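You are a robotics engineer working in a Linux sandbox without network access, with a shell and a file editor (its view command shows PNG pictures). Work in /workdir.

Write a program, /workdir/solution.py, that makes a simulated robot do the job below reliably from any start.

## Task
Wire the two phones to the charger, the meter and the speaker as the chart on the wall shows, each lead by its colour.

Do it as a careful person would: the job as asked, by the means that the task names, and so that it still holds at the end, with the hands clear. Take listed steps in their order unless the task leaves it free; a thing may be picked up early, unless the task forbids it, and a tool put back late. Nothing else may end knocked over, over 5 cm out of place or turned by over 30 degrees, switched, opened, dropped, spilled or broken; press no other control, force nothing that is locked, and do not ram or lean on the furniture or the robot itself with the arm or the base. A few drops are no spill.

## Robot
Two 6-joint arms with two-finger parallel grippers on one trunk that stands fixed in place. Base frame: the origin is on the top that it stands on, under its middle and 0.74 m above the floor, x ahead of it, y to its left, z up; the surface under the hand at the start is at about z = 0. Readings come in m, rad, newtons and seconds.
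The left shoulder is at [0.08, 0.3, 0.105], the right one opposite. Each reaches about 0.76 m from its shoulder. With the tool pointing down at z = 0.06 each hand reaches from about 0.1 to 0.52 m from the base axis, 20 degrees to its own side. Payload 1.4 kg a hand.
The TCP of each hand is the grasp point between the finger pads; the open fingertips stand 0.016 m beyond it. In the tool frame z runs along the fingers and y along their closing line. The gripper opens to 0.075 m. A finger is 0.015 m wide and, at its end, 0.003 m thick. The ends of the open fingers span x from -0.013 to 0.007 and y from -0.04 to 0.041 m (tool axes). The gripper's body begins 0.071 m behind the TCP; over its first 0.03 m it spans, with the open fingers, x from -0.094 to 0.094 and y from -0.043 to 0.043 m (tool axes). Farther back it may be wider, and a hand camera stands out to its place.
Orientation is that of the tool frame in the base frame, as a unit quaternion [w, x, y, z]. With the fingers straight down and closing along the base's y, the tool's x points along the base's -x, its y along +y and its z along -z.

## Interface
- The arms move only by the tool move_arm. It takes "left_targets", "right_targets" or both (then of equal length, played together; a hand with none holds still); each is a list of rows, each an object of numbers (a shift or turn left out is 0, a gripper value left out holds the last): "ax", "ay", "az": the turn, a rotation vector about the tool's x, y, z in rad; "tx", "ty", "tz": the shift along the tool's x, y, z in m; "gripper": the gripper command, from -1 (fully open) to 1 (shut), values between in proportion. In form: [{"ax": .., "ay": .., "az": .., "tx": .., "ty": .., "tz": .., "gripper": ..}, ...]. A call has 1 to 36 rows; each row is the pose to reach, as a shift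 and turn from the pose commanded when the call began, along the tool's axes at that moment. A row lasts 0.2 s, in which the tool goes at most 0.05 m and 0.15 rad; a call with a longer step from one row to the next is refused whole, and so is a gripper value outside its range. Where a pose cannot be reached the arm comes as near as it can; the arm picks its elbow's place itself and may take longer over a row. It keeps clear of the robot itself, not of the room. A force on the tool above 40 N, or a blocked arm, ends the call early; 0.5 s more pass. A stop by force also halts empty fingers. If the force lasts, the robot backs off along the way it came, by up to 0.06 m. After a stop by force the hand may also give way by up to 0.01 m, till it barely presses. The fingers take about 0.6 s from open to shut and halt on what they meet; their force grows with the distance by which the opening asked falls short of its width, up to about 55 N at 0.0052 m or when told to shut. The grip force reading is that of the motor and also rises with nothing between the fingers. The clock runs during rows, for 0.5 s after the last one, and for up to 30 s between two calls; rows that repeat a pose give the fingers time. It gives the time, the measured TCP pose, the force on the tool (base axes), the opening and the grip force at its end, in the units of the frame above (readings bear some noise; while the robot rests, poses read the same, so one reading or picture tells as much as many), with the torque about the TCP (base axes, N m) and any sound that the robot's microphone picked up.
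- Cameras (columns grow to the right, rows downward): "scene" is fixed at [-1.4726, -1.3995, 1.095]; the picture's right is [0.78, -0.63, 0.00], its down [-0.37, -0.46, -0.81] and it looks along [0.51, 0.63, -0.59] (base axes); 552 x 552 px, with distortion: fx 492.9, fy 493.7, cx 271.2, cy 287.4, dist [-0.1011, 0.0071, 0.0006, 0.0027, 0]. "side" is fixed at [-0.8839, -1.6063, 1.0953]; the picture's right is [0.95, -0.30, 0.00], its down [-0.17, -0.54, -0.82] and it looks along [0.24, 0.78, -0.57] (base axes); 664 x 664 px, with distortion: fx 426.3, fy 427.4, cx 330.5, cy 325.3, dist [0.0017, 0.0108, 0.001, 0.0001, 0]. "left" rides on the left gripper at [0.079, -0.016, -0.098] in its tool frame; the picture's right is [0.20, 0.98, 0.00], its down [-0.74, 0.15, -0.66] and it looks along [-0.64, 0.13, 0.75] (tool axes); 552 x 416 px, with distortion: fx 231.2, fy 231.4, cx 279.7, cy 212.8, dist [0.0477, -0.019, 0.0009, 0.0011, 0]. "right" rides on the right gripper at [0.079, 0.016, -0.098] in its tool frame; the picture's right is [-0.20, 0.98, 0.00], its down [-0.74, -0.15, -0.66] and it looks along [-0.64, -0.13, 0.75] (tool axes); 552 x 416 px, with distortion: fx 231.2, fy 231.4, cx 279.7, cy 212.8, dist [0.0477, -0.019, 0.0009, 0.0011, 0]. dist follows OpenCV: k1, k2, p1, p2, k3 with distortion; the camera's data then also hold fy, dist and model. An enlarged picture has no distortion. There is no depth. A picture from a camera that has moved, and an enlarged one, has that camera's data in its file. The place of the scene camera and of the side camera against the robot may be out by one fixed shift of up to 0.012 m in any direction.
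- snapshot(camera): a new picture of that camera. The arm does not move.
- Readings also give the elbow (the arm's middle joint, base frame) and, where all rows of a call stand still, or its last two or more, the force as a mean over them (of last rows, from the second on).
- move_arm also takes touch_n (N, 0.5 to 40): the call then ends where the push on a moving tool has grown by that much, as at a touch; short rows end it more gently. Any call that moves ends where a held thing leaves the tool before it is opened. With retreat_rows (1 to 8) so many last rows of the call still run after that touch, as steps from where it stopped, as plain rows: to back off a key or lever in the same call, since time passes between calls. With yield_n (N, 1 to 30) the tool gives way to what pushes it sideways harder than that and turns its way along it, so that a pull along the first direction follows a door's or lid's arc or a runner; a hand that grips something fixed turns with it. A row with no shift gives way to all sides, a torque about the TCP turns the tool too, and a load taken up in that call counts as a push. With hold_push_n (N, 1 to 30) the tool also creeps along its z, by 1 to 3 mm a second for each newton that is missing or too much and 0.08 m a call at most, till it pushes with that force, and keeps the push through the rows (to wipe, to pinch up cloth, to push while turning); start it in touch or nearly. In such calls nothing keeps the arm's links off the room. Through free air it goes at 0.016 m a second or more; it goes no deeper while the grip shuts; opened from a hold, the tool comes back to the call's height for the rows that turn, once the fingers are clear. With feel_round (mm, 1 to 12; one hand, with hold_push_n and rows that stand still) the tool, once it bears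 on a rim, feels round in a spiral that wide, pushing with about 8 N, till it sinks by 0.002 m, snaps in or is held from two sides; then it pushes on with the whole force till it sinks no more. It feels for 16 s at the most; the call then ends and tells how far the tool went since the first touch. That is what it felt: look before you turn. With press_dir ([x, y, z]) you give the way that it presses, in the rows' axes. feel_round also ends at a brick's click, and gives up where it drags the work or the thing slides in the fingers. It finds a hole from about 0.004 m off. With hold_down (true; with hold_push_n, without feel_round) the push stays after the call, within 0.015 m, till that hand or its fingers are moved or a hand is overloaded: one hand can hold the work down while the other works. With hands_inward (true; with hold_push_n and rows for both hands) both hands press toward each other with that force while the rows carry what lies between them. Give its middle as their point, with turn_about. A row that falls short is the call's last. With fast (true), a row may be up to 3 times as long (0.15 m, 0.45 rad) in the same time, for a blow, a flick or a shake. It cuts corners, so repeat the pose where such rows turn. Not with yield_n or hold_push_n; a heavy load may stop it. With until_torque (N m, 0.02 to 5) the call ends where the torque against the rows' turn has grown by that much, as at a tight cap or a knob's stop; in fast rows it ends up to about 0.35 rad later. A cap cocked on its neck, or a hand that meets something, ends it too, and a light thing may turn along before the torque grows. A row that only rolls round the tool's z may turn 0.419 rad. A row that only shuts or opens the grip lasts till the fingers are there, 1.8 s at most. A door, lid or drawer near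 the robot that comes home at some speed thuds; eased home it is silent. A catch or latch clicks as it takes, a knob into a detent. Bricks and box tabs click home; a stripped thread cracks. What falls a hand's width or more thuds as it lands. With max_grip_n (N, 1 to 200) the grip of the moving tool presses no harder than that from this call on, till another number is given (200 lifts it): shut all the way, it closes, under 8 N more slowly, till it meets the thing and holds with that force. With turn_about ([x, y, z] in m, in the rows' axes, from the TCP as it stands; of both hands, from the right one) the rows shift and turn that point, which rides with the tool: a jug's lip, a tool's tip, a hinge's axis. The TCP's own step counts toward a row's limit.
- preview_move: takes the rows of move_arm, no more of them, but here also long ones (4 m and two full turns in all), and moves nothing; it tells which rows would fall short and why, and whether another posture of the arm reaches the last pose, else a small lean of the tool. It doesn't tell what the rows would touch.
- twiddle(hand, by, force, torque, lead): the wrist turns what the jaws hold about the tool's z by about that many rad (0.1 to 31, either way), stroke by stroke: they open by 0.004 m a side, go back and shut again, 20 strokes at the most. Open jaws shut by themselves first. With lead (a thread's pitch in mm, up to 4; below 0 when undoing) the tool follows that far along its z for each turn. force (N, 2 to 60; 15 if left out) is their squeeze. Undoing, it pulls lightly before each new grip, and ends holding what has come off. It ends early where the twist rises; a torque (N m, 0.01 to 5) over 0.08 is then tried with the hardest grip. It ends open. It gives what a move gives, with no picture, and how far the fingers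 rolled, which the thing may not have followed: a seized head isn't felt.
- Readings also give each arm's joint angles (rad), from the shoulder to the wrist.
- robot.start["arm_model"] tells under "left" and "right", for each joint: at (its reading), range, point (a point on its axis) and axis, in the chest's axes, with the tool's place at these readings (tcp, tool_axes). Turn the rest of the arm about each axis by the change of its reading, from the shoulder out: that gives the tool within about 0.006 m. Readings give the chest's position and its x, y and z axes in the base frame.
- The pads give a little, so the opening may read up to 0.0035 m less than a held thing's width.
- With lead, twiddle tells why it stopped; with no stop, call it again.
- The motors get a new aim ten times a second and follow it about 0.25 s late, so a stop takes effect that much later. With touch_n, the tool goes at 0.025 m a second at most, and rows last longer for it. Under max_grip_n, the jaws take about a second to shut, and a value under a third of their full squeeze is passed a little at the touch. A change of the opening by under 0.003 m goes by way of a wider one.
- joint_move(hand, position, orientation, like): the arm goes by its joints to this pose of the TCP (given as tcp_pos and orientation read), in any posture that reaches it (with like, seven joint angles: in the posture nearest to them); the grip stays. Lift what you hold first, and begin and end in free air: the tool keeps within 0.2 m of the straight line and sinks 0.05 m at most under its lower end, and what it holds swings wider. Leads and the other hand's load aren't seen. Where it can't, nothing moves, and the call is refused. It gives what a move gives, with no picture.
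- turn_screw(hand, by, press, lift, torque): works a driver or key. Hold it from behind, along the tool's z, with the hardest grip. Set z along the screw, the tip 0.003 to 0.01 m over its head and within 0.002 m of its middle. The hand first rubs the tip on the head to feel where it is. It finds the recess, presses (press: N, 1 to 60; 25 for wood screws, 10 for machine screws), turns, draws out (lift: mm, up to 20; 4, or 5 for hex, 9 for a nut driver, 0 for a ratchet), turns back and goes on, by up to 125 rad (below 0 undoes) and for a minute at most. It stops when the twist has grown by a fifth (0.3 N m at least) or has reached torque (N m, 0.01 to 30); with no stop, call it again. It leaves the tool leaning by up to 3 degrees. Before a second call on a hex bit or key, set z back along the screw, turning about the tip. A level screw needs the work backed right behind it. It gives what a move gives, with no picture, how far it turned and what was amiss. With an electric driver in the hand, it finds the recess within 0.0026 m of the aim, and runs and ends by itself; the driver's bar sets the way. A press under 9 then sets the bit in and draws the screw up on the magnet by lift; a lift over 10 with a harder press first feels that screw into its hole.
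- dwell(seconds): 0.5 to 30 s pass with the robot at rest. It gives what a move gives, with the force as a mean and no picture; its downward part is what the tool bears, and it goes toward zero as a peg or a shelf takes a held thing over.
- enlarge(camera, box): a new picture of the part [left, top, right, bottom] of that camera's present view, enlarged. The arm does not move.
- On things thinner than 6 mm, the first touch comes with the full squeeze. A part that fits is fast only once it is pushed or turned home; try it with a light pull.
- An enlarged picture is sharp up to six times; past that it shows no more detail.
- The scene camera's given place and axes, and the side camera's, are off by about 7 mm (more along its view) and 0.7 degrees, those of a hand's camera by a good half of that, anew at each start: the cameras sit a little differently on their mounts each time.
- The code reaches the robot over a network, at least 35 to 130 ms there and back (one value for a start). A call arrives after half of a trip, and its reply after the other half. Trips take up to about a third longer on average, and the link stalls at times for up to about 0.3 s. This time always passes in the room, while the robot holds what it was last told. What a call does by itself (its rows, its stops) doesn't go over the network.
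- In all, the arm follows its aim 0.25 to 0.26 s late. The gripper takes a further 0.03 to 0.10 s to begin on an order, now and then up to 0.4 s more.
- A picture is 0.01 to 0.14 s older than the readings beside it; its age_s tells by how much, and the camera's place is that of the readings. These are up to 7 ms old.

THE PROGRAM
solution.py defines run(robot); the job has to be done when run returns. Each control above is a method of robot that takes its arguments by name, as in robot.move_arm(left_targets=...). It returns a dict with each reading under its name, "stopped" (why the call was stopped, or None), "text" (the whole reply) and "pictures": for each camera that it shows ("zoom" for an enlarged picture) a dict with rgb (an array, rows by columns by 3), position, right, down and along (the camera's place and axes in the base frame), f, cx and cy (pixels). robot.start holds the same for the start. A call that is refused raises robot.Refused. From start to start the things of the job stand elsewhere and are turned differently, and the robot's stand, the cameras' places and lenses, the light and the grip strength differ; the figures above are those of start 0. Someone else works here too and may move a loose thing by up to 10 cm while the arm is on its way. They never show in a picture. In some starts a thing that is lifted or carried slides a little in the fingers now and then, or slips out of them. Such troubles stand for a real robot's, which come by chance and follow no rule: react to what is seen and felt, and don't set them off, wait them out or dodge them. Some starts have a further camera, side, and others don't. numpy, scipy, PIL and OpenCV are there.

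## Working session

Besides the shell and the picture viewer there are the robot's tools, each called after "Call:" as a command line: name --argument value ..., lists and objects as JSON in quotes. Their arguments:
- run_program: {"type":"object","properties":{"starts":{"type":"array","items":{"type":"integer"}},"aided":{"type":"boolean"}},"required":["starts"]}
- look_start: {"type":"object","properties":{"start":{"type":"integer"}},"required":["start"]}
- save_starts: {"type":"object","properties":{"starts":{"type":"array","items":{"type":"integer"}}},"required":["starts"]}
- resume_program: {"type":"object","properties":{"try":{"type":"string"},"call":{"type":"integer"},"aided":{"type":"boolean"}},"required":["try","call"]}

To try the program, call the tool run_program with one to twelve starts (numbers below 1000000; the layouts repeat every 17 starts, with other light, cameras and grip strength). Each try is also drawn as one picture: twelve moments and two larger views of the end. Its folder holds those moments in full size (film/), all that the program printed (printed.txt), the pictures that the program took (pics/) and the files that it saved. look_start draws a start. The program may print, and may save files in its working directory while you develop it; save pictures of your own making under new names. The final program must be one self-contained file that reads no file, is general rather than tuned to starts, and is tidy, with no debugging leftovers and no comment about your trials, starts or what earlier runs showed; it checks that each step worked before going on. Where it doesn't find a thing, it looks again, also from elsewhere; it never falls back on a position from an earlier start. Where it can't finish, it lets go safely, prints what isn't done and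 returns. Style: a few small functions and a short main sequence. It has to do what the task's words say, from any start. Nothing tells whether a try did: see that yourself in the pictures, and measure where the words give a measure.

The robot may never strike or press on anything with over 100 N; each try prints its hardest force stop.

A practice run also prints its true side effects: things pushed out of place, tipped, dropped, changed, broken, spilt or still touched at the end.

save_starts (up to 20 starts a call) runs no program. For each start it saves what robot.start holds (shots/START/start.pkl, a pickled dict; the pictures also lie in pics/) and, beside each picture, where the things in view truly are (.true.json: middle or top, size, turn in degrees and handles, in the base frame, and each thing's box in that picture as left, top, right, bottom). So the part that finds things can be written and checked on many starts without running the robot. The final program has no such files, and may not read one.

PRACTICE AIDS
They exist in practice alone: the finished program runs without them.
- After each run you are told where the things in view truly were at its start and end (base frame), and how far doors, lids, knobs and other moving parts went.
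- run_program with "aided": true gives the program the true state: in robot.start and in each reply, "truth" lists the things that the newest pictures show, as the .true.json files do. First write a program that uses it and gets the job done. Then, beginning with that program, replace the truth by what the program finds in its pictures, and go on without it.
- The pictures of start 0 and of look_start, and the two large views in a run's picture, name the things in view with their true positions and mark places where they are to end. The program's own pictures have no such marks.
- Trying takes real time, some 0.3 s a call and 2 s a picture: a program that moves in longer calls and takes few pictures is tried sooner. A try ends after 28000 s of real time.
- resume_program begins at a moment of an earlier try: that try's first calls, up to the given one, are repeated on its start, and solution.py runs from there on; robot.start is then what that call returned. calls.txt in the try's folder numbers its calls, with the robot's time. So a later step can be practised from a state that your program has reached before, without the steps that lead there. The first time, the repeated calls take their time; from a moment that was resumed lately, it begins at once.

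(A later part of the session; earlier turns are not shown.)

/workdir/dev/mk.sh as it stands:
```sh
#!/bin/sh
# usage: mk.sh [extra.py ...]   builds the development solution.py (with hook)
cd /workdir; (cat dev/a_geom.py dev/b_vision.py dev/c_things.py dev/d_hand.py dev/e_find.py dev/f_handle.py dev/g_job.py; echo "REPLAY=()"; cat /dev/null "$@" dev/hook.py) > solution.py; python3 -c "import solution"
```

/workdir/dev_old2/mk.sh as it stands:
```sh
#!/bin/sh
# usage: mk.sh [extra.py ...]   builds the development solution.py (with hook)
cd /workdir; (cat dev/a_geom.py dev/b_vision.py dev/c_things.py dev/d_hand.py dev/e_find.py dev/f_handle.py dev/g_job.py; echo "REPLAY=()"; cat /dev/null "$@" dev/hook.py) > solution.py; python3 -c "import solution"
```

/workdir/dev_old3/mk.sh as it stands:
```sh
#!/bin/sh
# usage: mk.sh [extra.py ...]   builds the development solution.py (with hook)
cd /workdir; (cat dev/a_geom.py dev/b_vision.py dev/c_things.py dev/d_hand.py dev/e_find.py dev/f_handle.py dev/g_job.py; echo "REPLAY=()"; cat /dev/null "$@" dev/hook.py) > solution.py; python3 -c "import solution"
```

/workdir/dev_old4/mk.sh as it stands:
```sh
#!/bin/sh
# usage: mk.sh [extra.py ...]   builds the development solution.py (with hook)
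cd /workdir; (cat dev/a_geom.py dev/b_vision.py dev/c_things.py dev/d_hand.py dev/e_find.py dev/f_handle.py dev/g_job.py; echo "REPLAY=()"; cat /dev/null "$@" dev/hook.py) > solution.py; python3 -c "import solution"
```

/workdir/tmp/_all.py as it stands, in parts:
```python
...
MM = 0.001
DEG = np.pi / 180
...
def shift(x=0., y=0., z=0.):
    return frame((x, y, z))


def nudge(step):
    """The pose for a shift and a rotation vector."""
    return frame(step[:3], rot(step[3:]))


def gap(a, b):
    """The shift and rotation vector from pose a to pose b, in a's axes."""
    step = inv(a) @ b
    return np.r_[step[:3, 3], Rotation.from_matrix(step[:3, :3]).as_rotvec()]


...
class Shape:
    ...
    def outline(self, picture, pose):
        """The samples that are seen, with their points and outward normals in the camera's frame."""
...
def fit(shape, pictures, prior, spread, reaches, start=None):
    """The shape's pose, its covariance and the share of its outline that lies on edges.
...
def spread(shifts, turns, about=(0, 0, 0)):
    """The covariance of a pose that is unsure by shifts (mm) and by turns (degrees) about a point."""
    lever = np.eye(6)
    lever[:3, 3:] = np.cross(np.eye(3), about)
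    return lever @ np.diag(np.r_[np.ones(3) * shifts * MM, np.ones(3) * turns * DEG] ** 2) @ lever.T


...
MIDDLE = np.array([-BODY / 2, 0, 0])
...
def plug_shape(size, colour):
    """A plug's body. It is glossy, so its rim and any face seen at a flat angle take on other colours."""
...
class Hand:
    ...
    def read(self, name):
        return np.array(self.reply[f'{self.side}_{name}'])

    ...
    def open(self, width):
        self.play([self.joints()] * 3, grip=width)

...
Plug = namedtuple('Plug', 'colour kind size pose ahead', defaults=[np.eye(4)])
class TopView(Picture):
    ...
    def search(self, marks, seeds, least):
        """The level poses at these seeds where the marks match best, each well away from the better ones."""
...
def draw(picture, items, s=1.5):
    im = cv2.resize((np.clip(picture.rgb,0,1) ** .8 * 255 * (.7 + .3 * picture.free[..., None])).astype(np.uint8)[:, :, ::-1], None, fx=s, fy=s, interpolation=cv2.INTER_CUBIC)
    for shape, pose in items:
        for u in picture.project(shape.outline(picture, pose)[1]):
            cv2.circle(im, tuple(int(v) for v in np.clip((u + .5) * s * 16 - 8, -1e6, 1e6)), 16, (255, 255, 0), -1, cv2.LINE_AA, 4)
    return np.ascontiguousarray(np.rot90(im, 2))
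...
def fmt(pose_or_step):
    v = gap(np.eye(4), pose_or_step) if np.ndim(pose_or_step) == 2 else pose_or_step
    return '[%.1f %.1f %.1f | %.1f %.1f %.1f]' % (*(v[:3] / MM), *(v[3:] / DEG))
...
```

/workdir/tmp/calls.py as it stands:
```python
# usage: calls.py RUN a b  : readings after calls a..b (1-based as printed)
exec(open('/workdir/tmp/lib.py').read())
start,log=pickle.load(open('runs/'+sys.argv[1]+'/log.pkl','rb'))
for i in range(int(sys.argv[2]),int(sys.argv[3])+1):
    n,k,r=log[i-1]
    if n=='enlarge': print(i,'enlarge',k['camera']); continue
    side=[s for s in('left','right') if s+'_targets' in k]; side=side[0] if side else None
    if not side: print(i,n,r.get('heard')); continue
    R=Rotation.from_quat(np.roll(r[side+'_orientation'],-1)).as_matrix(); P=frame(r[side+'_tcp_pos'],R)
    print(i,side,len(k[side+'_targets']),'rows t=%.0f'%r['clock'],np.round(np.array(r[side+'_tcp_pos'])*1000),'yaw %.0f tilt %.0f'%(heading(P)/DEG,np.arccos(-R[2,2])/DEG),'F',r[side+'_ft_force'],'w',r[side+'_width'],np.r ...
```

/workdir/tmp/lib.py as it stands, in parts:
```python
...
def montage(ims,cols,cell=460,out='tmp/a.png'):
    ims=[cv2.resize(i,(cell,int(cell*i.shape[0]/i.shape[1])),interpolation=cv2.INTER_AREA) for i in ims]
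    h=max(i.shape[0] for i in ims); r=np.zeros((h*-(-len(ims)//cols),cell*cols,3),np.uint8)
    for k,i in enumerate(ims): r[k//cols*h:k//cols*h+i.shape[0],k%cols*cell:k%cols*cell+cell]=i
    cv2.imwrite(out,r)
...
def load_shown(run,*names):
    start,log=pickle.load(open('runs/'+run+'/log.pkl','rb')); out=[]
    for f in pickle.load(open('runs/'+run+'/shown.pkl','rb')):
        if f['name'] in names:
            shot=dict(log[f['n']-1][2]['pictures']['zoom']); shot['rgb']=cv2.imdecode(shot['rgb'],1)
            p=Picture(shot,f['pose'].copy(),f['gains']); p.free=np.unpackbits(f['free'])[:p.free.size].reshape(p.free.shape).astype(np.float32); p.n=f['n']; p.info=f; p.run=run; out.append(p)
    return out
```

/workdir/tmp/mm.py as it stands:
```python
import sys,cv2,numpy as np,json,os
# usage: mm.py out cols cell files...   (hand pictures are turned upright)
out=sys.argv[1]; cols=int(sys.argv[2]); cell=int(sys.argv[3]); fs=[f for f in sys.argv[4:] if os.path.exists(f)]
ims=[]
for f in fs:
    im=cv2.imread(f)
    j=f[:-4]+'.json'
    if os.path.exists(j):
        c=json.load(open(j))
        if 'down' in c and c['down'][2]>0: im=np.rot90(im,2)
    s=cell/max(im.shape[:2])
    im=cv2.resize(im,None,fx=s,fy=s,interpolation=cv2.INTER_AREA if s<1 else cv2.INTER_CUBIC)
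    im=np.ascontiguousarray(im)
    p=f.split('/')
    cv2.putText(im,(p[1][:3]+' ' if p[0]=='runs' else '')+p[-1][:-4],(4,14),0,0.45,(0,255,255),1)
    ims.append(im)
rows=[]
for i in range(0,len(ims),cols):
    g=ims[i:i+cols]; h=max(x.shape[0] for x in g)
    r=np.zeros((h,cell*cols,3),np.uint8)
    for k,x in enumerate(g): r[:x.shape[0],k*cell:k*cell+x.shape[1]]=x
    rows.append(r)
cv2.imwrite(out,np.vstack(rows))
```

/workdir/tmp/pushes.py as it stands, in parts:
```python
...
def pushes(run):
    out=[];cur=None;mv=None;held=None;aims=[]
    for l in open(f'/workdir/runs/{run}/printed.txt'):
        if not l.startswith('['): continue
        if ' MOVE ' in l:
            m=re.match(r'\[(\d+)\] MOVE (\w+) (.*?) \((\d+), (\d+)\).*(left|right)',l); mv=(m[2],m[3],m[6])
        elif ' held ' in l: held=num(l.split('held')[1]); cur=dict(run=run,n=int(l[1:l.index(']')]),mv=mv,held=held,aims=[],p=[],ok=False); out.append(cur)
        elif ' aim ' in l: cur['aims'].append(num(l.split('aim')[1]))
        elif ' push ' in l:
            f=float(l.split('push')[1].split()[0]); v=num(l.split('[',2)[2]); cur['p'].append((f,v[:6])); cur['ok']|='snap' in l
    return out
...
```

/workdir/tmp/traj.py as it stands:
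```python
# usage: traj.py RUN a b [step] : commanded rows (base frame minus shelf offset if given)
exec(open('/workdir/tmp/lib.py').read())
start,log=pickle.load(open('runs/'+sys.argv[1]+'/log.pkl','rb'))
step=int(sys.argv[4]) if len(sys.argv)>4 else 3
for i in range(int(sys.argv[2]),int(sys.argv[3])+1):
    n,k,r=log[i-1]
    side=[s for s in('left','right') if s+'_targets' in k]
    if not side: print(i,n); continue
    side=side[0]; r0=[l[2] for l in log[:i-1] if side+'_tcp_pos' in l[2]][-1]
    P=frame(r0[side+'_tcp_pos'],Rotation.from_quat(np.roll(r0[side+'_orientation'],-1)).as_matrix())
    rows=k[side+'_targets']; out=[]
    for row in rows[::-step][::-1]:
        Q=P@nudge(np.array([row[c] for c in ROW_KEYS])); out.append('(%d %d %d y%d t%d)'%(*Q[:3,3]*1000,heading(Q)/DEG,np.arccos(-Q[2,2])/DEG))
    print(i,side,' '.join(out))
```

```bash
cd /workdir; for r in runs/021_*; do echo $r; grep -E "RESULT|TROUBLE|Error|Traceback|!\[" $r/printed.txt | cut -d' ' -f2- | sort -s -k2,2; done
```

```text
runs/021_start12
RESULT A [(-4, 50), (-27, 40), (-37, 30)] [([-118.0, 176.0, 3.0], 49.0)] [[[-229, 96, 3], [-215, 53, 3], [-54, 90, 33], [-133, 159, 5]]]
RESULT A [(-4, 50), (-27, 40), (-37, 30)] [([-123.0, 168.0, 3.0], 40.0)] [[[-230, 95, 3], [-215, 50, 4], [-52, 91, 36], [-141, 154, 5]]]
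RESULT B [(-39, 65), (-77, 55), (-87, 40)] [([-97.0, 195.0, 4.0], 42.0)] [[[-224, 126, 0], [-218, 84, 6], [-56, 90, 37], [-114, 180, 5]]]
RESULT B [(-39, 65), (-77, 55), (-87, 40)] [([-97.0, 190.0, 3.0], 36.0)] [[[-225, 120, 1], [-216, 79, 5], [-55, 90, 35], [-115, 177, 4]]]
RESULT C [(-4, 50), (-21, 40), None] [([-116.0, 179.0, 3.0], 49.0)] [[[-226, 98, 3], [-211, 56, 5], [-51, 92, 38], [-131, 163, 5]]]
RESULT C [(-4, 50), (-21, 40), None] [([-119.0, 178.0, 3.0], 44.0)] [[[-230, 96, 2], [-218, 57, 4], [-54, 90, 34], [-135, 163, 4]]]
RESULT D [(-39, 65), (-56, 40), (-79, 40)] [([-92.0, 196.0, 1.0], 30.0)] [[[-219, 147, 2], [-218, 102, 4], [-52, 91, 35], [-111, 185, 1]]]
RESULT D [(-39, 65), (-56, 40), (-79, 40)] [([-95.0, 193.0, 1.0], 20.0)] [[[-223, 152, 2], [-223, 104, 4], [-57, 91, 35], [-116, 185, 1]]]
RESULT E [(-3, 50), (-15, 40), None] [([-97.0, 192.0, 4.0], 40.0)] [[[-222, 127, 0], [-216, 83, 6], [-54, 94, 36], [-114, 178, 6]]]
RESULT E [(-3, 50), (-15, 40), None] [([-97.0, 189.0, 3.0], 34.0)] [[[-224, 125, 0], [-217, 81, 5], [-56, 92, 36], [-116, 177, 5]]]
RESULT F [(9, 50), (-14, 40), (-2, 20)] [([-122.0, 216.0, 2.0], 50.0)] [[[-234, 119, 2], [-208, 80, 5], [-54, 91, 34], [-137, 199, 2]]]
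RESULT F [(9, 50), (-14, 40), (-2, 20)] [([-119.0, 218.0, 2.0], 45.0)] [[[-233, 122, 2], [-210, 82, 5], [-54, 89, 32], [-134, 202, 2]]]
RESULT G [(-49, 80), (-68, 60), (-77, 40)] [([-78.0, 203.0, 1.0], 31.0)] [[[-216, 119, 2], [-55, 92, 35], [-97, 192, 1], [-212, 164, 1]]]
RESULT G [(-49, 80), (-68, 60), (-77, 40)] [([-76.0, 203.0, 1.0], 26.0)] [[[-216, 120, 2], [-55, 94, 35], [-97, 193, 1], [-213, 165, 1]]]
RESULT H [(-27, 50), (-9, 40), None] [([-119.0, 99.0, 3.0], -16.0)] [[[-213, 195, 41], [-132, 117, 5], [-53, 148, 42], [-209, 214, 17]]]
RESULT H [(-27, 50), (-9, 40), None] [([-118.0, 99.0, 3.0], -55.0)] [[[-211, 195, 35], [-129, 119, 4], [-52, 146, 45], [-204, 217, 14]]]
RESULT I [(23, 75), (26, 40), (48, 40)] [([-130.0, 63.0, 2.0], 42.0)] [[[-225, 174, 14], [-145, 79, 5], [-52, 149, 43], [-226, 176, 26]]]
RESULT I [(23, 75), (26, 40), (48, 40)] [([-133.0, 68.0, 2.0], 48.0)] [[[-211, 151, -2], [-51, 152, 44], [-51, 152, 44], [-227, 179, 25]]]
RESULT J [(-27, 50), (-21, 40), None] [([-122.0, 89.0, 2.0], 37.0)] [[[-217, 191, 43], [-136, 107, 4], [-54, 150, 43], [-218, 202, 22]]]
RESULT J [(-27, 50), (-21, 40), None] [([-123.0, 95.0, 1.0], 24.0)] [[[-216, 199, 43], [-53, 148, 43], [-53, 148, 43], [-217, 208, 24]]]
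 ![49] taken
 ![57] taken
 ![63] taken
 ![71] taken
 ![77] taken
 ![83] taken
 ![89] taken
 ![95] taken
 ![101] taken
 ![107] taken
 ![113] taken
 ![121] taken
 ![127] taken
 ![135] taken
 ![141] taken
 ![147] taken
 ![153] taken
 ![159] taken
 ![165] taken
 ![171] taken
runs/021_start16
RESULT A [(-14, 50), (-33, 40), (-42, 40)] [([-122.0, 166.0, 5.0], 40.0)] [[[-206, 72, 3], [-182, 17, 4], [-39, 90, 36], [-139, 151, 5]]]
RESULT A [(-14, 50), (-33, 40), (-42, 40)] [([-114.0, 159.0, 5.0], 31.0)] [[[-205, 67, 3], [-182, 17, 4], [-40, 90, 37], [-134, 148, 4]]]
RESULT B [(-64, 75), (-83, 40), (-92, 40)] [([-85.0, 182.0, 4.0], 23.0)] [[[-206, 109, 3], [-194, 61, 1], [-40, 89, 39], [-106, 173, 4]]]
RESULT B [(-64, 75), (-83, 40), (-92, 40)] [([-85.0, 179.0, 3.0], 13.0)] [[[-207, 112, 3], [-195, 64, 0], [-40, 89, 38], [-107, 174, 3]]]
RESULT C [(-14, 50), (-29, 40), (-37, 40)] [([-108.0, 180.0, 4.0], 27.0)] [[[-206, 108, 3], [-194, 46, 0], [-39, 89, 38], [-128, 170, 4]]]
RESULT C [(-14, 50), (-29, 40), (-37, 40)] [([-109.0, 173.0, 4.0], 15.0)] [[[-209, 107, 3], [-193, 46, 0], [-39, 90, 39], [-130, 167, 4]]]
RESULT D [(-64, 75), (-79, 45), (-87, 40)] [([-83.0, 188.0, 3.0], 20.0)] [[[-207, 120, 3], [-197, 71, 2], [-41, 91, 38], [-104, 180, 3]]]
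RESULT D [(-64, 75), (-79, 45), (-87, 40)] [([-85.0, 185.0, 3.0], 11.0)] [[[-207, 119, 3], [-195, 70, 1], [-39, 91, 37], [-107, 181, 3]]]
RESULT E [(-12, 50), (-25, 40), (-31, 20)] [([-83.0, 178.0, 4.0], 16.0)] [[[-208, 114, 3], [-197, 66, 1], [-41, 92, 35], [-105, 172, 4]]]
RESULT E [(-12, 50), (-25, 40), (-31, 20)] [([-85.0, 174.0, 4.0], 6.0)] [[[-207, 117, 3], [-195, 65, 1], [-39, 90, 38], [-108, 172, 4]]]
RESULT F [(-3, 50), (-24, 40), (-33, 40)] [([-109.0, 212.0, 4.0], 41.0)] [[[-211, 103, 3], [-182, 59, 0], [-39, 89, 36], [-126, 197, 4]]]
RESULT F [(-3, 50), (-24, 40), (-33, 40)] [([-109.0, 212.0, 4.0], 33.0)] [[[-212, 104, 3], [-182, 61, 0], [-39, 91, 37], [-128, 199, 4]]]
RESULT G [(-59, 70), (-76, 45), (-85, 40)] [([-73.0, 202.0, 4.0], 19.0)] [[[-204, 131, 2], [-190, 84, 4], [-40, 92, 37], [-94, 195, 4]]]
RESULT G [(-59, 70), (-76, 45), (-85, 40)] [([-73.0, 202.0, 3.0], 11.0)] [[[-205, 129, 3], [-182, 82, 4], [-39, 90, 38], [-95, 197, 3]]]
RESULT H [(-32, 50), (-19, 40), (-15, 20)] [([-122.0, 98.0, 3.0], 147.0)] [[[-169, 161, 0], [-37, 152, 44], [-37, 152, 44], [-187, 221, 38]]]
RESULT H [(-32, 50), (-19, 40), (-15, 20)] [([-101.0, 97.0, 5.0], 267.0)] [[[-183, 196, 6], [-101, 119, 5], [-40, 150, 45], [-159, 225, 1]]]
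RESULT I [(18, 70), (31, 45), (35, 40)] [([-124.0, 53.0, 3.0], 132.0)] [[[-195, 191, 39], [-138, 71, 3], [-42, 147, 47], [-194, 192, 31]]]
RESULT I [(18, 70), (31, 45), (35, 40)] [([-125.0, 53.0, 3.0], 130.0)] [[[-159, 96, 3], [-139, 71, 3], [-39, 150, 44], [-192, 193, 34]]]
RESULT J [(-32, 50), (-29, 40), (-29, 20)] [([-122.0, 94.0, 3.0], 177.0)] [[[-179, 152, 0], [-39, 148, 44], [-39, 148, 44], [-195, 209, 38]]]
RESULT J [(-32, 50), (-29, 40), (-29, 20)] [([-123.0, 90.0, 3.0], 238.0)] [[[-177, 146, 0], [-141, 103, 3], [-40, 149, 45], [-194, 210, 34]]]
 ![49] taken
 ![55] taken
 ![61] taken
 ![67] taken
 ![73] taken
 ![79] taken
 ![85] taken
 ![91] taken
 ![98] taken
 ![104] taken
 ![110] taken
 ![116] taken
 ![122] taken
 ![128] taken
 ![134] taken
 ![140] taken
 ![146] taken
 ![152] taken
 ![159] taken
 ![165] taken
```

```bash
cd /workdir && for r in runs/021_*; do grep -E "examine|width|miss" $r/printed.txt; done; for s in 16 12 8 7; do python3 tmp/calls.py 020_start$s 40 41 >/dev/null; done; python3 tmp/traj.py 021_start16 38 49; ls runs/021_start16/film runs/021_start16/pics | head -40
```

```text
[32]   examine black (10, 10) [-64.9 131.8 5.4 | 2.5 2.8 27.2] 0.94
[33]   examine black (10, 10) [-88.2 177.7 5.0 | -1.6 -0.4 23.9] 0.99
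[35]   examine black (10, 10) [-66.2 130.3 3.8 | 0.9 -0.5 28.3] 1.0
[37]  miss [0.2 -0.2 1.1 | -0.3 0.3 -0.2]
[38]  width 8.9 (10, 10) 24.8
[32]   examine black (10, 10) [-79.0 160.5 5.5 | -2.5 -0.2 -33.2] 1.0
[33]   examine black (10, 10) [-49.5 205.4 5.9 | -2.6 -0.2 -33.3] 1.0
[35]   examine black (10, 10) [-79.4 160.8 3.8 | -0.3 -0.7 -33.6] 1.0
[37]  miss [0.8 -0.7 0.7 | 0.1 0.7 -0.3]
[38]  width 8.9 (10, 10) 13.1
38 left (367 220 29 y-33 t44)
39 enlarge
40 left (367 220 29 y-33 t44)
41 left (367 220 64 y-33 t45) (401 183 114 y-27 t44) (434 147 164 y-21 t43) (434 148 224 y-21 t43) (433 148 288 y-21 t44) (433 148 338 y-21 t47) (418 148 383 y-22 t52) (375 149 441 y-25 t65) (346 150 480 y-27 t73)
42 left (363 182 479 y-21 t73) (377 217 480 y-14 t73)
43 dwell
44 left (376 216 467 y-14 t70) (379 216 431 y-14 t62) (382 215 395 y-14 t53) (370 187 365 y-19 t50) (359 158 334 y-24 t48) (347 129 304 y-29 t45) (335 107 270 y-34 t43) (321 96 231 y-37 t43) (307 85 191 y-40 t43) (298 78 164 y-42 t43)
45 left (316 99 166 y-37 t43) (352 168 165 y-23 t43) (376 215 184 y-14 t43) (375 215 244 y-14 t43) (374 215 314 y-14 t46) (374 215 364 y-14 t48) (376 216 434 y-14 t63) (377 217 480 y-14 t73)
46 dwell
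47 left (375 217 465 y-14 t70) (379 216 430 y-14 t62) (382 216 395 y-14 t53) (371 187 365 y-19 t50) (359 158 334 y-24 t48) (348 130 304 y-29 t45) (335 107 270 y-34 t43) (321 96 231 y-37 t43) (307 86 191 y-40 t43) (298 78 164 y-42 t43)
48 left (324 93 153 y-31 t43) (357 115 130 y-15 t43) (391 137 107 y0 t42) (391 137 46 y0 t42) (419 137 61 y0 t42)
49 snapshot
runs/021_start16/film:
00_0s.png
01_37s.png
02_68s.png
03_109s.png
04_136s.png
05_184s.png
06_210s.png
07_270s.png
08_312s.png
09_390s.png
10_432s.png
11_474s.png

runs/021_start16/pics:
000_left.json
000_left.png
000_right.json
000_right.png
000_scene.json
000_scene.png
000_side.json
000_side.png
002_zoom.json
002_zoom.png
005_zoom.json
005_zoom.png
007_zoom.json
007_zoom.png
009_zoom.json
009_zoom.png
012_zoom.json
012_zoom.png
014_zoom.json
014_zoom.png
017_zoom.json
017_zoom.png
021_zoom.json
021_zoom.png
023_zoom.json
```

```bash
cd /workdir
for r in runs/019_* runs/020_*; do echo $r; awk '/MOVE/{c=$3" "$4" "$5; h=($0~/ left /)?"L":"R"} / held /{print "  ",h,c,$0}' $r/printed.txt | cut -c1-100 | head -22; done; python3 tmp/calls.py 020_start7 312 323;  python3 tmp/calls.py 020_start7 370 376
```

```text
runs/019_start0
   R purple pink phone [57]  held [-1.7 -0.5 -0.2 | 0.2 -0.8 0.1] 0.93
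   R purple meter OUT [86]  held [1.6 -0.9 1.2 | 0.2 -2.0 -0.3] 0.92
   R orange charger 2 [128]  held [-4.3 -0.5 -3.5 | 0.1 -0.5 0.1] 0.96
   R orange meter IN   ![166] stopped in row 2 (right hand): the held thing left the tool; the comma
   R orange meter IN Trying again: stopped in row 2 (right hand): the held thing left the tool; the 
   R orange meter IN [197]  held [-0.2 -0.6 -1.1 | 0.0 -1.7 -0.4] 0.88
   L black white phone [234]  held [-0.5 0.3 -1.3 | -0.1 0.7 -0.1] 0.79
   L black speaker AUX [303]  held [-0.4 0.3 1.0 | 0.1 -2.9 -0.0] 0.92
   R red charger 5 [343]  held [0.7 -0.6 -0.6 | 0.3 -1.0 0.1] 0.96
   L red speaker 5 [377]  held [-0.4 0.6 -0.6 | -0.0 -0.4 -0.1] 0.93
   R blue charger 1 [432]  held [-1.0 -0.6 -0.4 | -0.0 -0.8 -0.1] 0.98
   R blue white phone [467]  held [1.2 -0.3 -0.9 | 0.2 -1.4 0.7] 0.82
runs/019_start10
   L black white phone [58]  held [-5.2 0.3 -0.8 | -0.1 0.1 0.0] 0.9
   L black speaker AUX [93]  held [-0.5 0.4 0.7 | 0.0 -1.0 -0.1] 1.0
   L red speaker 5 [137]  held [-0.3 0.6 -0.4 | -0.3 -0.1 -0.3] 0.76
   L red charger 5 [166]  held [0.6 0.7 0.2 | -0.1 -1.9 0.1] 0.93
   R blue charger 1 [209]  held [-1.1 -0.4 -0.2 | 0.3 -0.5 0.3] 0.94
   L blue white phone [241]  held [-1.8 0.5 0.1 | -0.3 -2.1 -0.0] 0.93
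   L blue charger 1 [280]  held [-0.9 0.5 -1.2 | 0.1 -0.9 0.1] 1.0
   R purple meter OUT [323]  held [-0.4 -0.5 -1.2 | 0.0 -1.1 0.1] 0.97
   R purple pink phone [354]  held [0.0 -0.6 0.0 | 0.5 -2.1 0.0] 0.95
   L orange charger 2 [405]  held [-2.2 0.6 -0.6 | 0.0 -0.2 0.2] 1.0
   L orange meter IN [438]  held [2.2 0.7 -0.9 | -0.1 -1.1 0.3] 0.87
runs/019_start2
   L black white phone [56]  held [-3.6 0.4 -1.4 | -0.0 1.3 -0.0] 0.7
   L black speaker AUX [93]  held [0.3 0.4 -0.4 | -0.0 1.3 -0.1] 0.93
   L red speaker 5 [133]  held [-1.6 0.3 -0.6 | -0.1 -1.4 -0.8] 0.88
   L red charger 5 [190]  held [0.4 0.3 -1.2 | -0.1 -1.7 -0.7] 0.89
   L blue white phone [250]  held [0.5 0.5 0.1 | -0.4 -1.6 -0.6] 0.89
   L blue charger 1 [285]  held [0.0 0.5 0.0 | -0.3 -1.3 -0.4] 0.98
   L purple meter OUT [319]  held [-0.8 0.5 -1.7 | -0.2 -0.9 -0.2] 0.91
   R purple pink phone [353]  held [0.1 -0.4 0.0 | 0.1 -1.6 0.1] 0.76
   L orange charger 2   ![387] stopped in row 8 (left hand): the held thing left the tool; the comma
   L orange charger 2 Trying again: stopped in row 8 (left hand): the held thing left the tool; the 
   L orange meter IN [407]  held [-0.5 0.6 -1.8 | -0.1 -1.5 0.4] 0.8
   L orange charger 2 [438]  held [-2.4 0.5 -0.4 | -0.1 -1.7 -0.1] 0.95
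runs/019_start7
   L orange charger 2 [58]  held [-2.4 0.4 -0.8 | 0.4 -1.1 -0.3] 0.94
   L orange meter IN [89]  held [-1.9 0.5 -3.0 | 0.0 0.1 0.2] 0.81
   L black white phone [125]  held [-2.6 0.5 -0.1 | 0.0 0.2 -0.0] 0.84
   L black speaker AUX [156]  held [-0.8 0.4 0.1 | 0.0 -0.8 -0.0] 0.94
   L red speaker 5 [196]  held [-2.3 0.5 -0.6 | -0.1 -1.8 -0.4] 0.81
   L red charger 5 [231]  held [-0.3 0.6 0.7 | -0.1 -2.2 -0.4] 0.91
   L blue white phone [273]  held [0.1 0.1 -1.9 | -0.5 -1.0 -1.0] 0.83
   L blue charger 1 [308]  held [1.0 0.5 -0.5 | -0.8 -0.8 -0.1] 0.97
   L purple meter OUT [348]  held [-2.3 0.3 -0.3 | 0.3 -1.6 -0.5] 0.92
   R purple pink phone [380]  held [-2.0 -0.3 -0.2 | 0.4 -1.3 0.6] 0.86
runs/020_start12
   R purple meter OUT [55]  held [-1.0 -0.5 -0.3 | -0.1 -0.4 0.4] 0.95
   R purple pink phone [86]  held [0.3 -0.6 1.0 | 0.3 -2.0 0.2] 0.96
   R purple pink phone [109]  held [0.2 -0.6 1.1 | 0.1 -2.2 0.3] 0.96
   L orange charger 2 [182]  held [-0.6 0.6 0.1 | 0.0 -2.1 -0.4] 1.0
   L orange meter IN [241]  held [0.8 0.4 -4.2 | -0.2 -0.7 -0.4] 1.0
   L orange meter IN [257]  held [-0.1 0.5 -3.2 | 0.8 -0.6 -0.6] 1.0
   L black white phone [307]  held [-2.3 1.6 1.5 | -0.3 -3.7 -0.1] 0.55
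   L black white phone [331]  held [-1.5 1.6 0.7 | -0.3 -1.1 -0.1] 0.4
   L black white phone [352]  held [-2.6 0.5 -1.0 | -0.1 -0.5 -0.1] 0.56
   L blue white phone [462]  held [-0.9 0.4 -0.1 | -0.2 -0.9 -0.7] 0.89
   L blue charger 1 [495]  held [-1.3 0.5 -0.2 | -0.3 -1.5 -0.7] 1.0
   L red speaker 5 [545]  held [0.6 0.8 -0.7 | -0.4 -1.9 -0.0] 0.84
   L red charger 5 [580]  held [0.6 0.9 0.9 | 0.1 -1.6 -0.2] 0.91
runs/020_start16
   L black white phone [56]  held [-1.9 0.3 -1.5 | -0.1 0.5 -0.1] 1.0
   L black speaker AUX [93]  held [-1.6 1.3 1.5 | -0.4 -2.8 -0.1] 0.62
   R purple meter OUT [138]  held [0.1 -0.4 -2.7 | 0.0 -3.2 0.2] 0.81
   R purple pink phone [167]  held [-0.5 -0.3 1.1 | -0.2 -3.8 0.2] 0.79
   R orange meter IN [209]  held [0.6 -0.3 -3.0 | -0.0 -0.6 0.3] 0.94
   R orange charger 2 [238]  held [0.8 -0.5 -0.7 | 0.3 -2.0 0.0] 0.81
   R red charger 5 [318]  held [-0.3 -0.2 -1.6 | 0.0 -0.4 0.8] 0.79
   L red speaker 5 [350]  held [0.5 0.5 -0.2 | -0.2 -1.9 -0.7] 0.94
   R blue charger 1 [412]  held [-1.4 -0.4 -2.7 | -0.1 -1.7 0.1] 0.83
   L blue white phone [442]  held [-2.4 0.4 2.3 | -0.6 -4.8 -0.5] 0.85
runs/020_start7
   L black white phone [84]  held [-1.9 0.5 -0.3 | -0.1 1.0 -0.0] 0.93
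   L black speaker AUX [137]  held [-0.0 0.5 1.2 | 0.1 -1.4 -0.0] 0.92
   L red speaker 5 [317]  held [-1.2 0.5 -1.7 | -0.2 -1.2 -0.1] 0.72
   L orange charger 2 [541]  held [0.8 0.6 -0.1 | 0.5 -1.9 0.1] 0.92
   L orange meter IN [572]  held [-1.0 0.5 -2.2 | -0.5 -0.8 0.2] 0.84
   L blue white phone [645]  held [0.7 0.6 -4.4 | -0.2 -0.6 0.2] 0.82
   L blue charger 1 [666]  held [-0.6 0.5 -0.2 | -0.6 -1.0 0.0] 0.98
   L blue white phone [697]  held [0.4 0.1 -0.5 | -0.5 -0.8 -0.9] 0.78
   L blue white phone [724]  held [1.0 0.2 -0.7 | -0.5 -1.0 -0.7] 0.82
   L blue white phone [749]  held [0.9 0.2 -0.6 | -0.5 -1.0 -0.8] 0.84
   L blue white phone [797]  held [0.3 0.3 -2.6 | -0.0 -2.0 -0.4] 0.82
   L blue white phone [822]  held [-0.1 0.3 -2.5 | -0.1 -1.9 -0.5] 0.81
   L blue white phone [847]  held [-0.2 0.3 -2.4 | -0.2 -1.9 -0.3] 0.74
   L blue white phone [889]  held [1.5 0.2 -0.1 | -0.0 -2.8 -0.6] 0.76
   L blue white phone [914]  held [1.6 0.2 -0.1 | -0.3 -2.9 -0.8] 0.75
   L blue white phone [943]  held [1.4 0.2 -0.1 | -0.4 -2.8 -0.8] 0.78
   L blue white phone [983]  held [0.1 0.3 -2.3 | -0.3 -2.3 -0.5] 0.84
   L blue white phone [1012]  held [-0.3 0.2 -2.2 | -0.4 -2.2 -0.7] 0.82
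   L blue white phone [1041]  held [-0.5 0.3 -2.1 | -0.4 -2.1 -0.5] 0.82
   L blue white phone [1083]  held [-1.0 0.2 -1.5 | -0.2 -1.3 -0.7] 0.8
   L blue white phone [1116]  held [-1.2 0.1 -1.4 | -0.4 -1.2 -0.9] 0.85
   L blue white phone [1143]  held [-1.0 0.2 -1.5 | -0.5 -1.3 -0.9] 0.8
runs/020_start8
   R purple meter OUT [55]  held [-1.7 -0.6 -2.3 | -0.1 -0.7 -0.5] 0.75
   R purple pink phone [86]  held [-0.9 0.1 -0.2 | 0.2 -1.1 1.1] 0.73
   L black white phone [154]  held [-3.7 0.5 0.1 | -0.1 -0.1 -0.0] 0.78
   L black speaker AUX [238]  held [-1.8 1.3 0.1 | -0.5 -0.8 -0.1] 0.59
   L blue white phone [305]  held [-0.7 0.5 -0.1 | -0.5 -3.8 -0.8] 0.82
   L blue charger 1 [334]  held [0.8 0.7 -0.8 | -0.6 -0.1 -0.4] 0.98
   R red charger 5 [392]  held [-1.1 -0.3 -4.5 | 0.3 0.2 0.5] 0.91
   R red charger 5 [415]  held [0.7 -0.3 -1.9 | 0.1 0.8 0.6] 0.82
   L red speaker 5 [481]  held [0.5 0.9 0.1 | 0.1 -1.0 -0.3] 0.69
   L orange meter IN [525]  held [1.1 0.7 -0.2 | -0.1 -2.2 0.0] 0.96
   L orange charger 2 [556]  held [-1.6 0.6 -0.3 | -0.1 -1.4 -0.2] 0.95
   L orange charger 2 [575]  held [-1.7 0.6 -0.3 | -0.1 -1.4 -0.2] 0.97
312 left 27 rows t=511 [356. 160. 476.] yaw -26 tilt 72 F [0.4, 0.3, 0.8] w 0.0099 [0.44, -0.09, 0.0, 0.8, 1.17, 1.56, -0.02]  
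313 left 5 rows t=513 [420. 171. 484.] yaw -20 tilt 78 F [0.9, -1.5, 2.6] w 0.0099 [0.35, -0.02, 0.0, 0.86, 0.94, 1.58, -0.01]  
314 dwell None
315 left 28 rows t=521 [347. 305. 157.] yaw 0 tilt 42 F [0.7, -0.5, 0.8] w 0.0099 [-0.01, -0.44, 0.0, 2.16, 0.69, 1.58, -0.01]  
316 left 8 rows t=523 [431. 354. 105.] yaw 1 tilt 55 F [-9.1, -0.9, 17.4] w 0.0099 [-0.17, -0.21, 0.0, 2.36, 0.03, 1.48, -0.14]  
317 enlarge left
318 left 6 rows t=525 [434. 354.  99.] yaw 1 tilt 49 F [-9.3, -0.5, 25.2] w 0.0099 [-0.16, -0.13, 0.0, 2.24, 0.18, 1.5, -0.14]  
319 enlarge left
320 left 9 rows t=529 [386. 266.  98.] yaw -0 tilt 51 F [-4.5, 3.1, 26.4] w 0.0099 [0.12, -0.37, 0.0, 2.46, 0.16, 1.62, 0.11]  
321 left 11 rows t=532 [419. 266. 118.] yaw -1 tilt 66 F [0.8, -0.3, -0.6] w 0.0099 [0.12, -0.36, 0.0, 2.56, -0.21, 1.64, 0.08]  stopped in row 11 (left hand): the force on the to
322 left 2 rows t=533 [407. 264. 105.] yaw -2 tilt 62 F [1.6, 0.6, 0.9] w 0.0188 [0.12, -0.38, 0.0, 2.57, -0.13, 1.63, 0.08]  
323 left 3 rows t=534 [391. 265. 150.] yaw -2 tilt 59 F [0.4, 0.2, -0.6] w 0.0186 [0.12, -0.48, 0.0, 2.4, 0.19, 1.63, 0.09]  
370 left 26 rows t=586 [348. 200. 440.] yaw -19 tilt 63 F [-0.9, 0.5, -7.9] w 0.0037 [0.34, -0.13, 0.0, 0.88, 1.28, 1.58, -0.01]  
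371 left 8 rows t=589 [363. 290. 470.] yaw -2 tilt 71 F [-0.5, 0.2, -6.7] w 0.0037 [0.01, -0.17, 0.0, 0.88, 1.19, 1.53, 0.02]  
372 dwell None
373 left 30 rows t=597 [347. 421. 189.] yaw 27 tilt 41 F [-0.2, -0.2, 0.0] w 0.0038 [-0.43, -0.31, 0.0, 1.95, 0.79, 1.53, 0.08]  
374 left 21 rows t=602 [299. 442.  84.] yaw -40 tilt 25 F [-6.1, -2.4, 26.6] w 0.0035 [-0.6, -0.16, 0.0, 2.14, 0.9, 1.21, -1.29]  
375 left 9 rows t=603 [302. 437.  91.] yaw -39 tilt 28 F [-0.7, -0.7, 5.9] w 0.0038 [-0.62, -0.18, 0.0, 2.13, 0.91, 1.16, -1.28]  stopped in row 4 (left hand): the force on the too
376 left 2 rows t=604 [302. 438.  91.] yaw -39 tilt 28 F [-1.3, -0.1, 4.6] w 0.0121 [-0.62, -0.18, 0.0, 2.14, 0.9, 1.16, -1.28]  
```

```bash
cd /workdir && cat tmp/harv2.py; sh dev/mk.sh; cp -r dev dev_old5; (python3 tmp/harv2.py runs/020_start12 > /dev/null 2>&1; python3 tmp/harv2.py runs/020_start16 >/dev/null 2>&1) & python3 tmp/harv2.py runs/020_start8 | tail -2; wait; ls runs/*/shown.pkl; cd runs/020_start7;  python3 ../../tmp/mm.py /workdir/tmp/m.jpg 3 460 d160_over.jpg d183_over.jpg d317_held.jpg d38*_over.jpg d39*_over.jpg
```

```text
# replays a run offline with its own solution.py and stores the pictures given to show() (overs, examine, plug, shut ...)
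import sys,os,pickle,io,contextlib,time
run=os.path.abspath(sys.argv[1]); d='/tmp/hv_'+os.path.basename(run); os.makedirs(d,exist_ok=True); os.chdir(d)
G={'__name__':'x'}; exec(compile(open(run+'/solution.py').read(),'s','exec'),G)
np=G['np']; G['REPLAY']=(run,10**9); out=[]
Pic=G['Picture']; init=Pic.__init__
def init2(s,shot,pose,gains): init(s,shot,pose,gains); s.n=len(G['REC'].log); s.gains=gains
Pic.__init__=init2
def show(name,p,*items):
    L=sys._getframe(1).f_locals
    out.append(dict(name=name,n=p.n,pose=p.pose.copy(),gains=p.gains,free=np.packbits(p.free>.5),poses=[i[1] for i in items],
        args={k:(tuple(L[k]) if k=='plug' else L[k]) for k in ('colour','kinds','near','plug') if k in L}))
G['show']=show; t=time.time()
try:
    with contextlib.redirect_stdout(io.StringIO()): G['run'](None)
except SystemExit: pass
pickle.dump(out,open(run+'/shown.pkl','wb')); print(os.path.basename(run),len(out),len(G['REC'].log),round(time.time()-t))
020_start8 139 612 111
runs/014_start0/shown.pkl
runs/014_start10/shown.pkl
runs/014_start2/shown.pkl
runs/014_start4/shown.pkl
runs/016_start17/shown.pkl
runs/016_start18/shown.pkl
runs/016_start20/shown.pkl
runs/016_start21/shown.pkl
runs/016_start24/shown.pkl
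runs/016_start25/shown.pkl
runs/016_start26/shown.pkl
runs/016_start27/shown.pkl
runs/016_start29/shown.pkl
runs/016_start31/shown.pkl
runs/016_start32/shown.pkl
runs/016_start33/shown.pkl
runs/017_start17/shown.pkl
runs/017_start24/shown.pkl
runs/017_start25/shown.pkl
runs/017_start33/shown.pkl
runs/018_start13/shown.pkl
runs/018_start5/shown.pkl
runs/018_start6/shown.pkl
runs/018_start9/shown.pkl
runs/019_start0/shown.pkl
runs/019_start10/shown.pkl
runs/020_start12/shown.pkl
runs/020_start16/shown.pkl
runs/020_start8/shown.pkl
```

View /workdir/tmp/m.jpg

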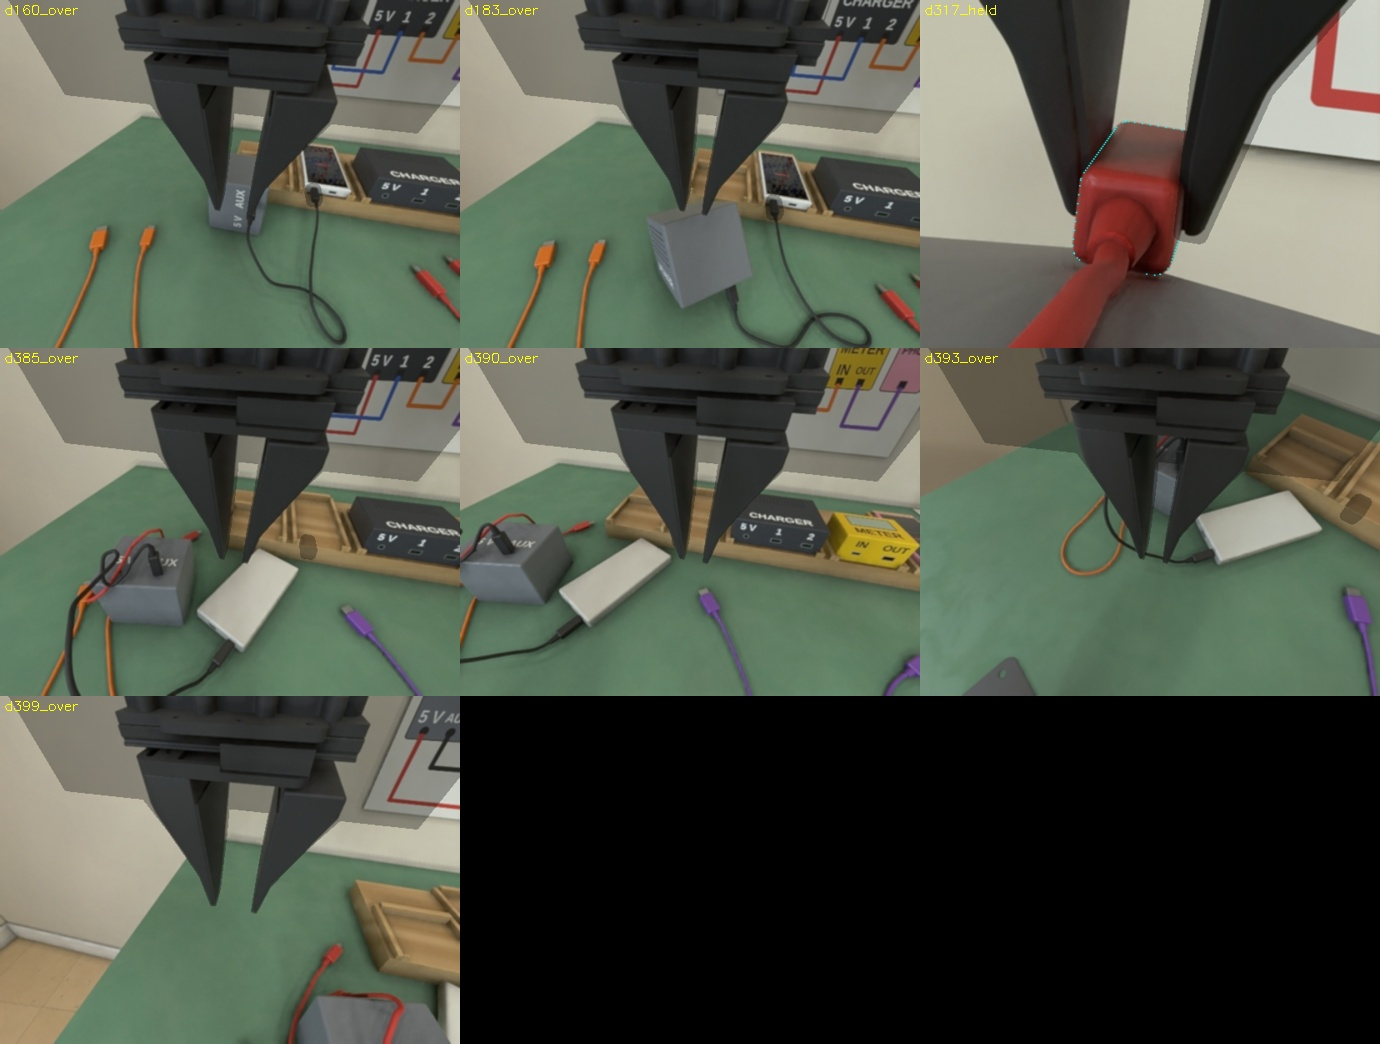

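```bash
cd /workdir && cat > tmp/heldb.py <<'E'
exec(open('/workdir/tmp/lib.py').read())
import re
ims=[]
for run in ('019_start0','019_start10','020_start12','020_start16','020_start8'):
    txt=open(f'runs/{run}/printed.txt').read()
    for p in load_shown(run,'held'):
        plug=Plug(*p.info['args']['plug'])
        g=np.array(re.search(r'\[%d\]  held \[(.*?)\]'%p.n,txt).group(1).replace('|','').split(),float)*[MM,MM,MM,DEG,DEG,DEG]
        prior=p.info['poses'][0]@inv(nudge(g)); out=np.sign((inv(prior)@p.pose)[1,3])*-1
        if plug.colour!='black' and len(sys.argv)<2: continue
        shape=plug_shape(plug.size,plug.colour); res=[]
        for k in range(3):
            pose,_,share=fit(shape,[p],prior@shift(y=.5*MM*out),spread((3.5,.3,2),(1,3,.7),MIDDLE),(5,3,2,1,1))
            res.append('%s %.2f'%(fmt(gap(prior,pose)),share))
        print(run,p.n,plug.colour,out,fmt(g),len(shape.outline(p,pose)[0]),'->',*res)
        ims.append(draw(p,[(shape,pose)]))
montage(ims[:12],4,345,'tmp/m.jpg')
E
python3 tmp/heldb.py
```

```text
019_start0 234 black 1.0 [-0.5 0.3 -1.3 | -0.1 0.7 -0.1] 19 -> [-0.0 0.4 -1.4 | -0.1 0.5 0.1] 0.79 [-0.0 0.4 -1.4 | -0.1 0.5 0.1] 0.79 [-0.0 0.4 -1.4 | -0.1 0.5 0.1] 0.79
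019_start0 303 black 1.0 [-0.4 0.3 1.0 | 0.1 -2.9 -0.0] 13 -> [0.4 0.4 0.8 | 0.1 -3.2 0.0] 0.92 [0.4 0.4 0.8 | 0.1 -3.2 0.0] 0.92 [0.4 0.4 0.8 | 0.1 -3.2 0.0] 0.92
019_start10 58 black 1.0 [-5.2 0.3 -0.8 | -0.1 0.1 0.0] 22 -> [-4.6 0.5 -0.9 | -0.2 -0.2 0.2] 0.77 [-4.6 0.5 -0.9 | -0.2 -0.2 0.2] 0.77 [-4.6 0.5 -0.9 | -0.2 -0.2 0.2] 0.77
019_start10 93 black 1.0 [-0.5 0.4 0.7 | 0.0 -1.0 -0.1] 13 -> [-0.2 0.5 0.6 | -0.0 -1.1 -0.0] 1.00 [-0.2 0.5 0.6 | -0.0 -1.1 -0.0] 1.00 [-0.2 0.5 0.6 | -0.0 -1.1 -0.0] 1.00
020_start12 307 black 1.0 [-2.3 1.6 1.5 | -0.3 -3.7 -0.1] 20 -> [-2.4 0.6 1.5 | 0.1 -3.3 -0.1] 0.60 [-2.4 0.6 1.5 | 0.1 -3.3 -0.1] 0.60 [-2.4 0.6 1.5 | 0.1 -3.3 -0.1] 0.60
020_start12 331 black 1.0 [-1.5 1.6 0.7 | -0.3 -1.1 -0.1] 18 -> [-1.8 0.6 0.7 | 0.0 -0.6 -0.1] 0.44 [-1.8 0.6 0.7 | 0.0 -0.6 -0.1] 0.44 [-1.8 0.6 0.7 | 0.0 -0.6 -0.1] 0.44
020_start12 352 black 1.0 [-2.6 0.5 -1.0 | -0.1 -0.5 -0.1] 28 -> [-2.6 0.5 -1.0 | -0.1 -0.5 -0.1] 0.56 [-2.6 0.5 -1.0 | -0.1 -0.5 -0.1] 0.56 [-2.6 0.5 -1.0 | -0.1 -0.5 -0.1] 0.56
020_start16 56 black 1.0 [-1.9 0.3 -1.5 | -0.1 0.5 -0.1] 20 -> [-1.4 0.4 -1.6 | -0.2 0.3 -0.0] 0.85 [-1.4 0.4 -1.6 | -0.2 0.3 -0.0] 0.85 [-1.4 0.4 -1.6 | -0.2 0.3 -0.0] 0.85
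020_start16 93 black 1.0 [-1.6 1.3 1.5 | -0.4 -2.8 -0.1] 13 -> [-0.1 0.5 1.2 | 0.1 -2.9 -0.1] 0.85 [-0.1 0.5 1.2 | 0.1 -2.9 -0.1] 0.85 [-0.1 0.5 1.2 | 0.1 -2.9 -0.1] 0.85
020_start8 154 black 1.0 [-3.7 0.5 0.1 | -0.1 -0.1 -0.0] 19 -> [-3.6 0.5 0.1 | -0.1 -0.1 -0.0] 0.74 [-3.6 0.5 0.1 | -0.1 -0.1 -0.0] 0.74 [-3.6 0.5 0.1 | -0.1 -0.1 -0.0] 0.74
020_start8 238 black 1.0 [-1.8 1.3 0.1 | -0.5 -0.8 -0.1] 27 -> [-4.6 0.7 0.7 | -0.1 0.3 -0.3] 0.46 [-3.9 0.7 0.5 | -0.2 0.2 -0.3] 0.43 [-4.6 0.7 0.7 | -0.1 0.3 -0.3] 0.46
```

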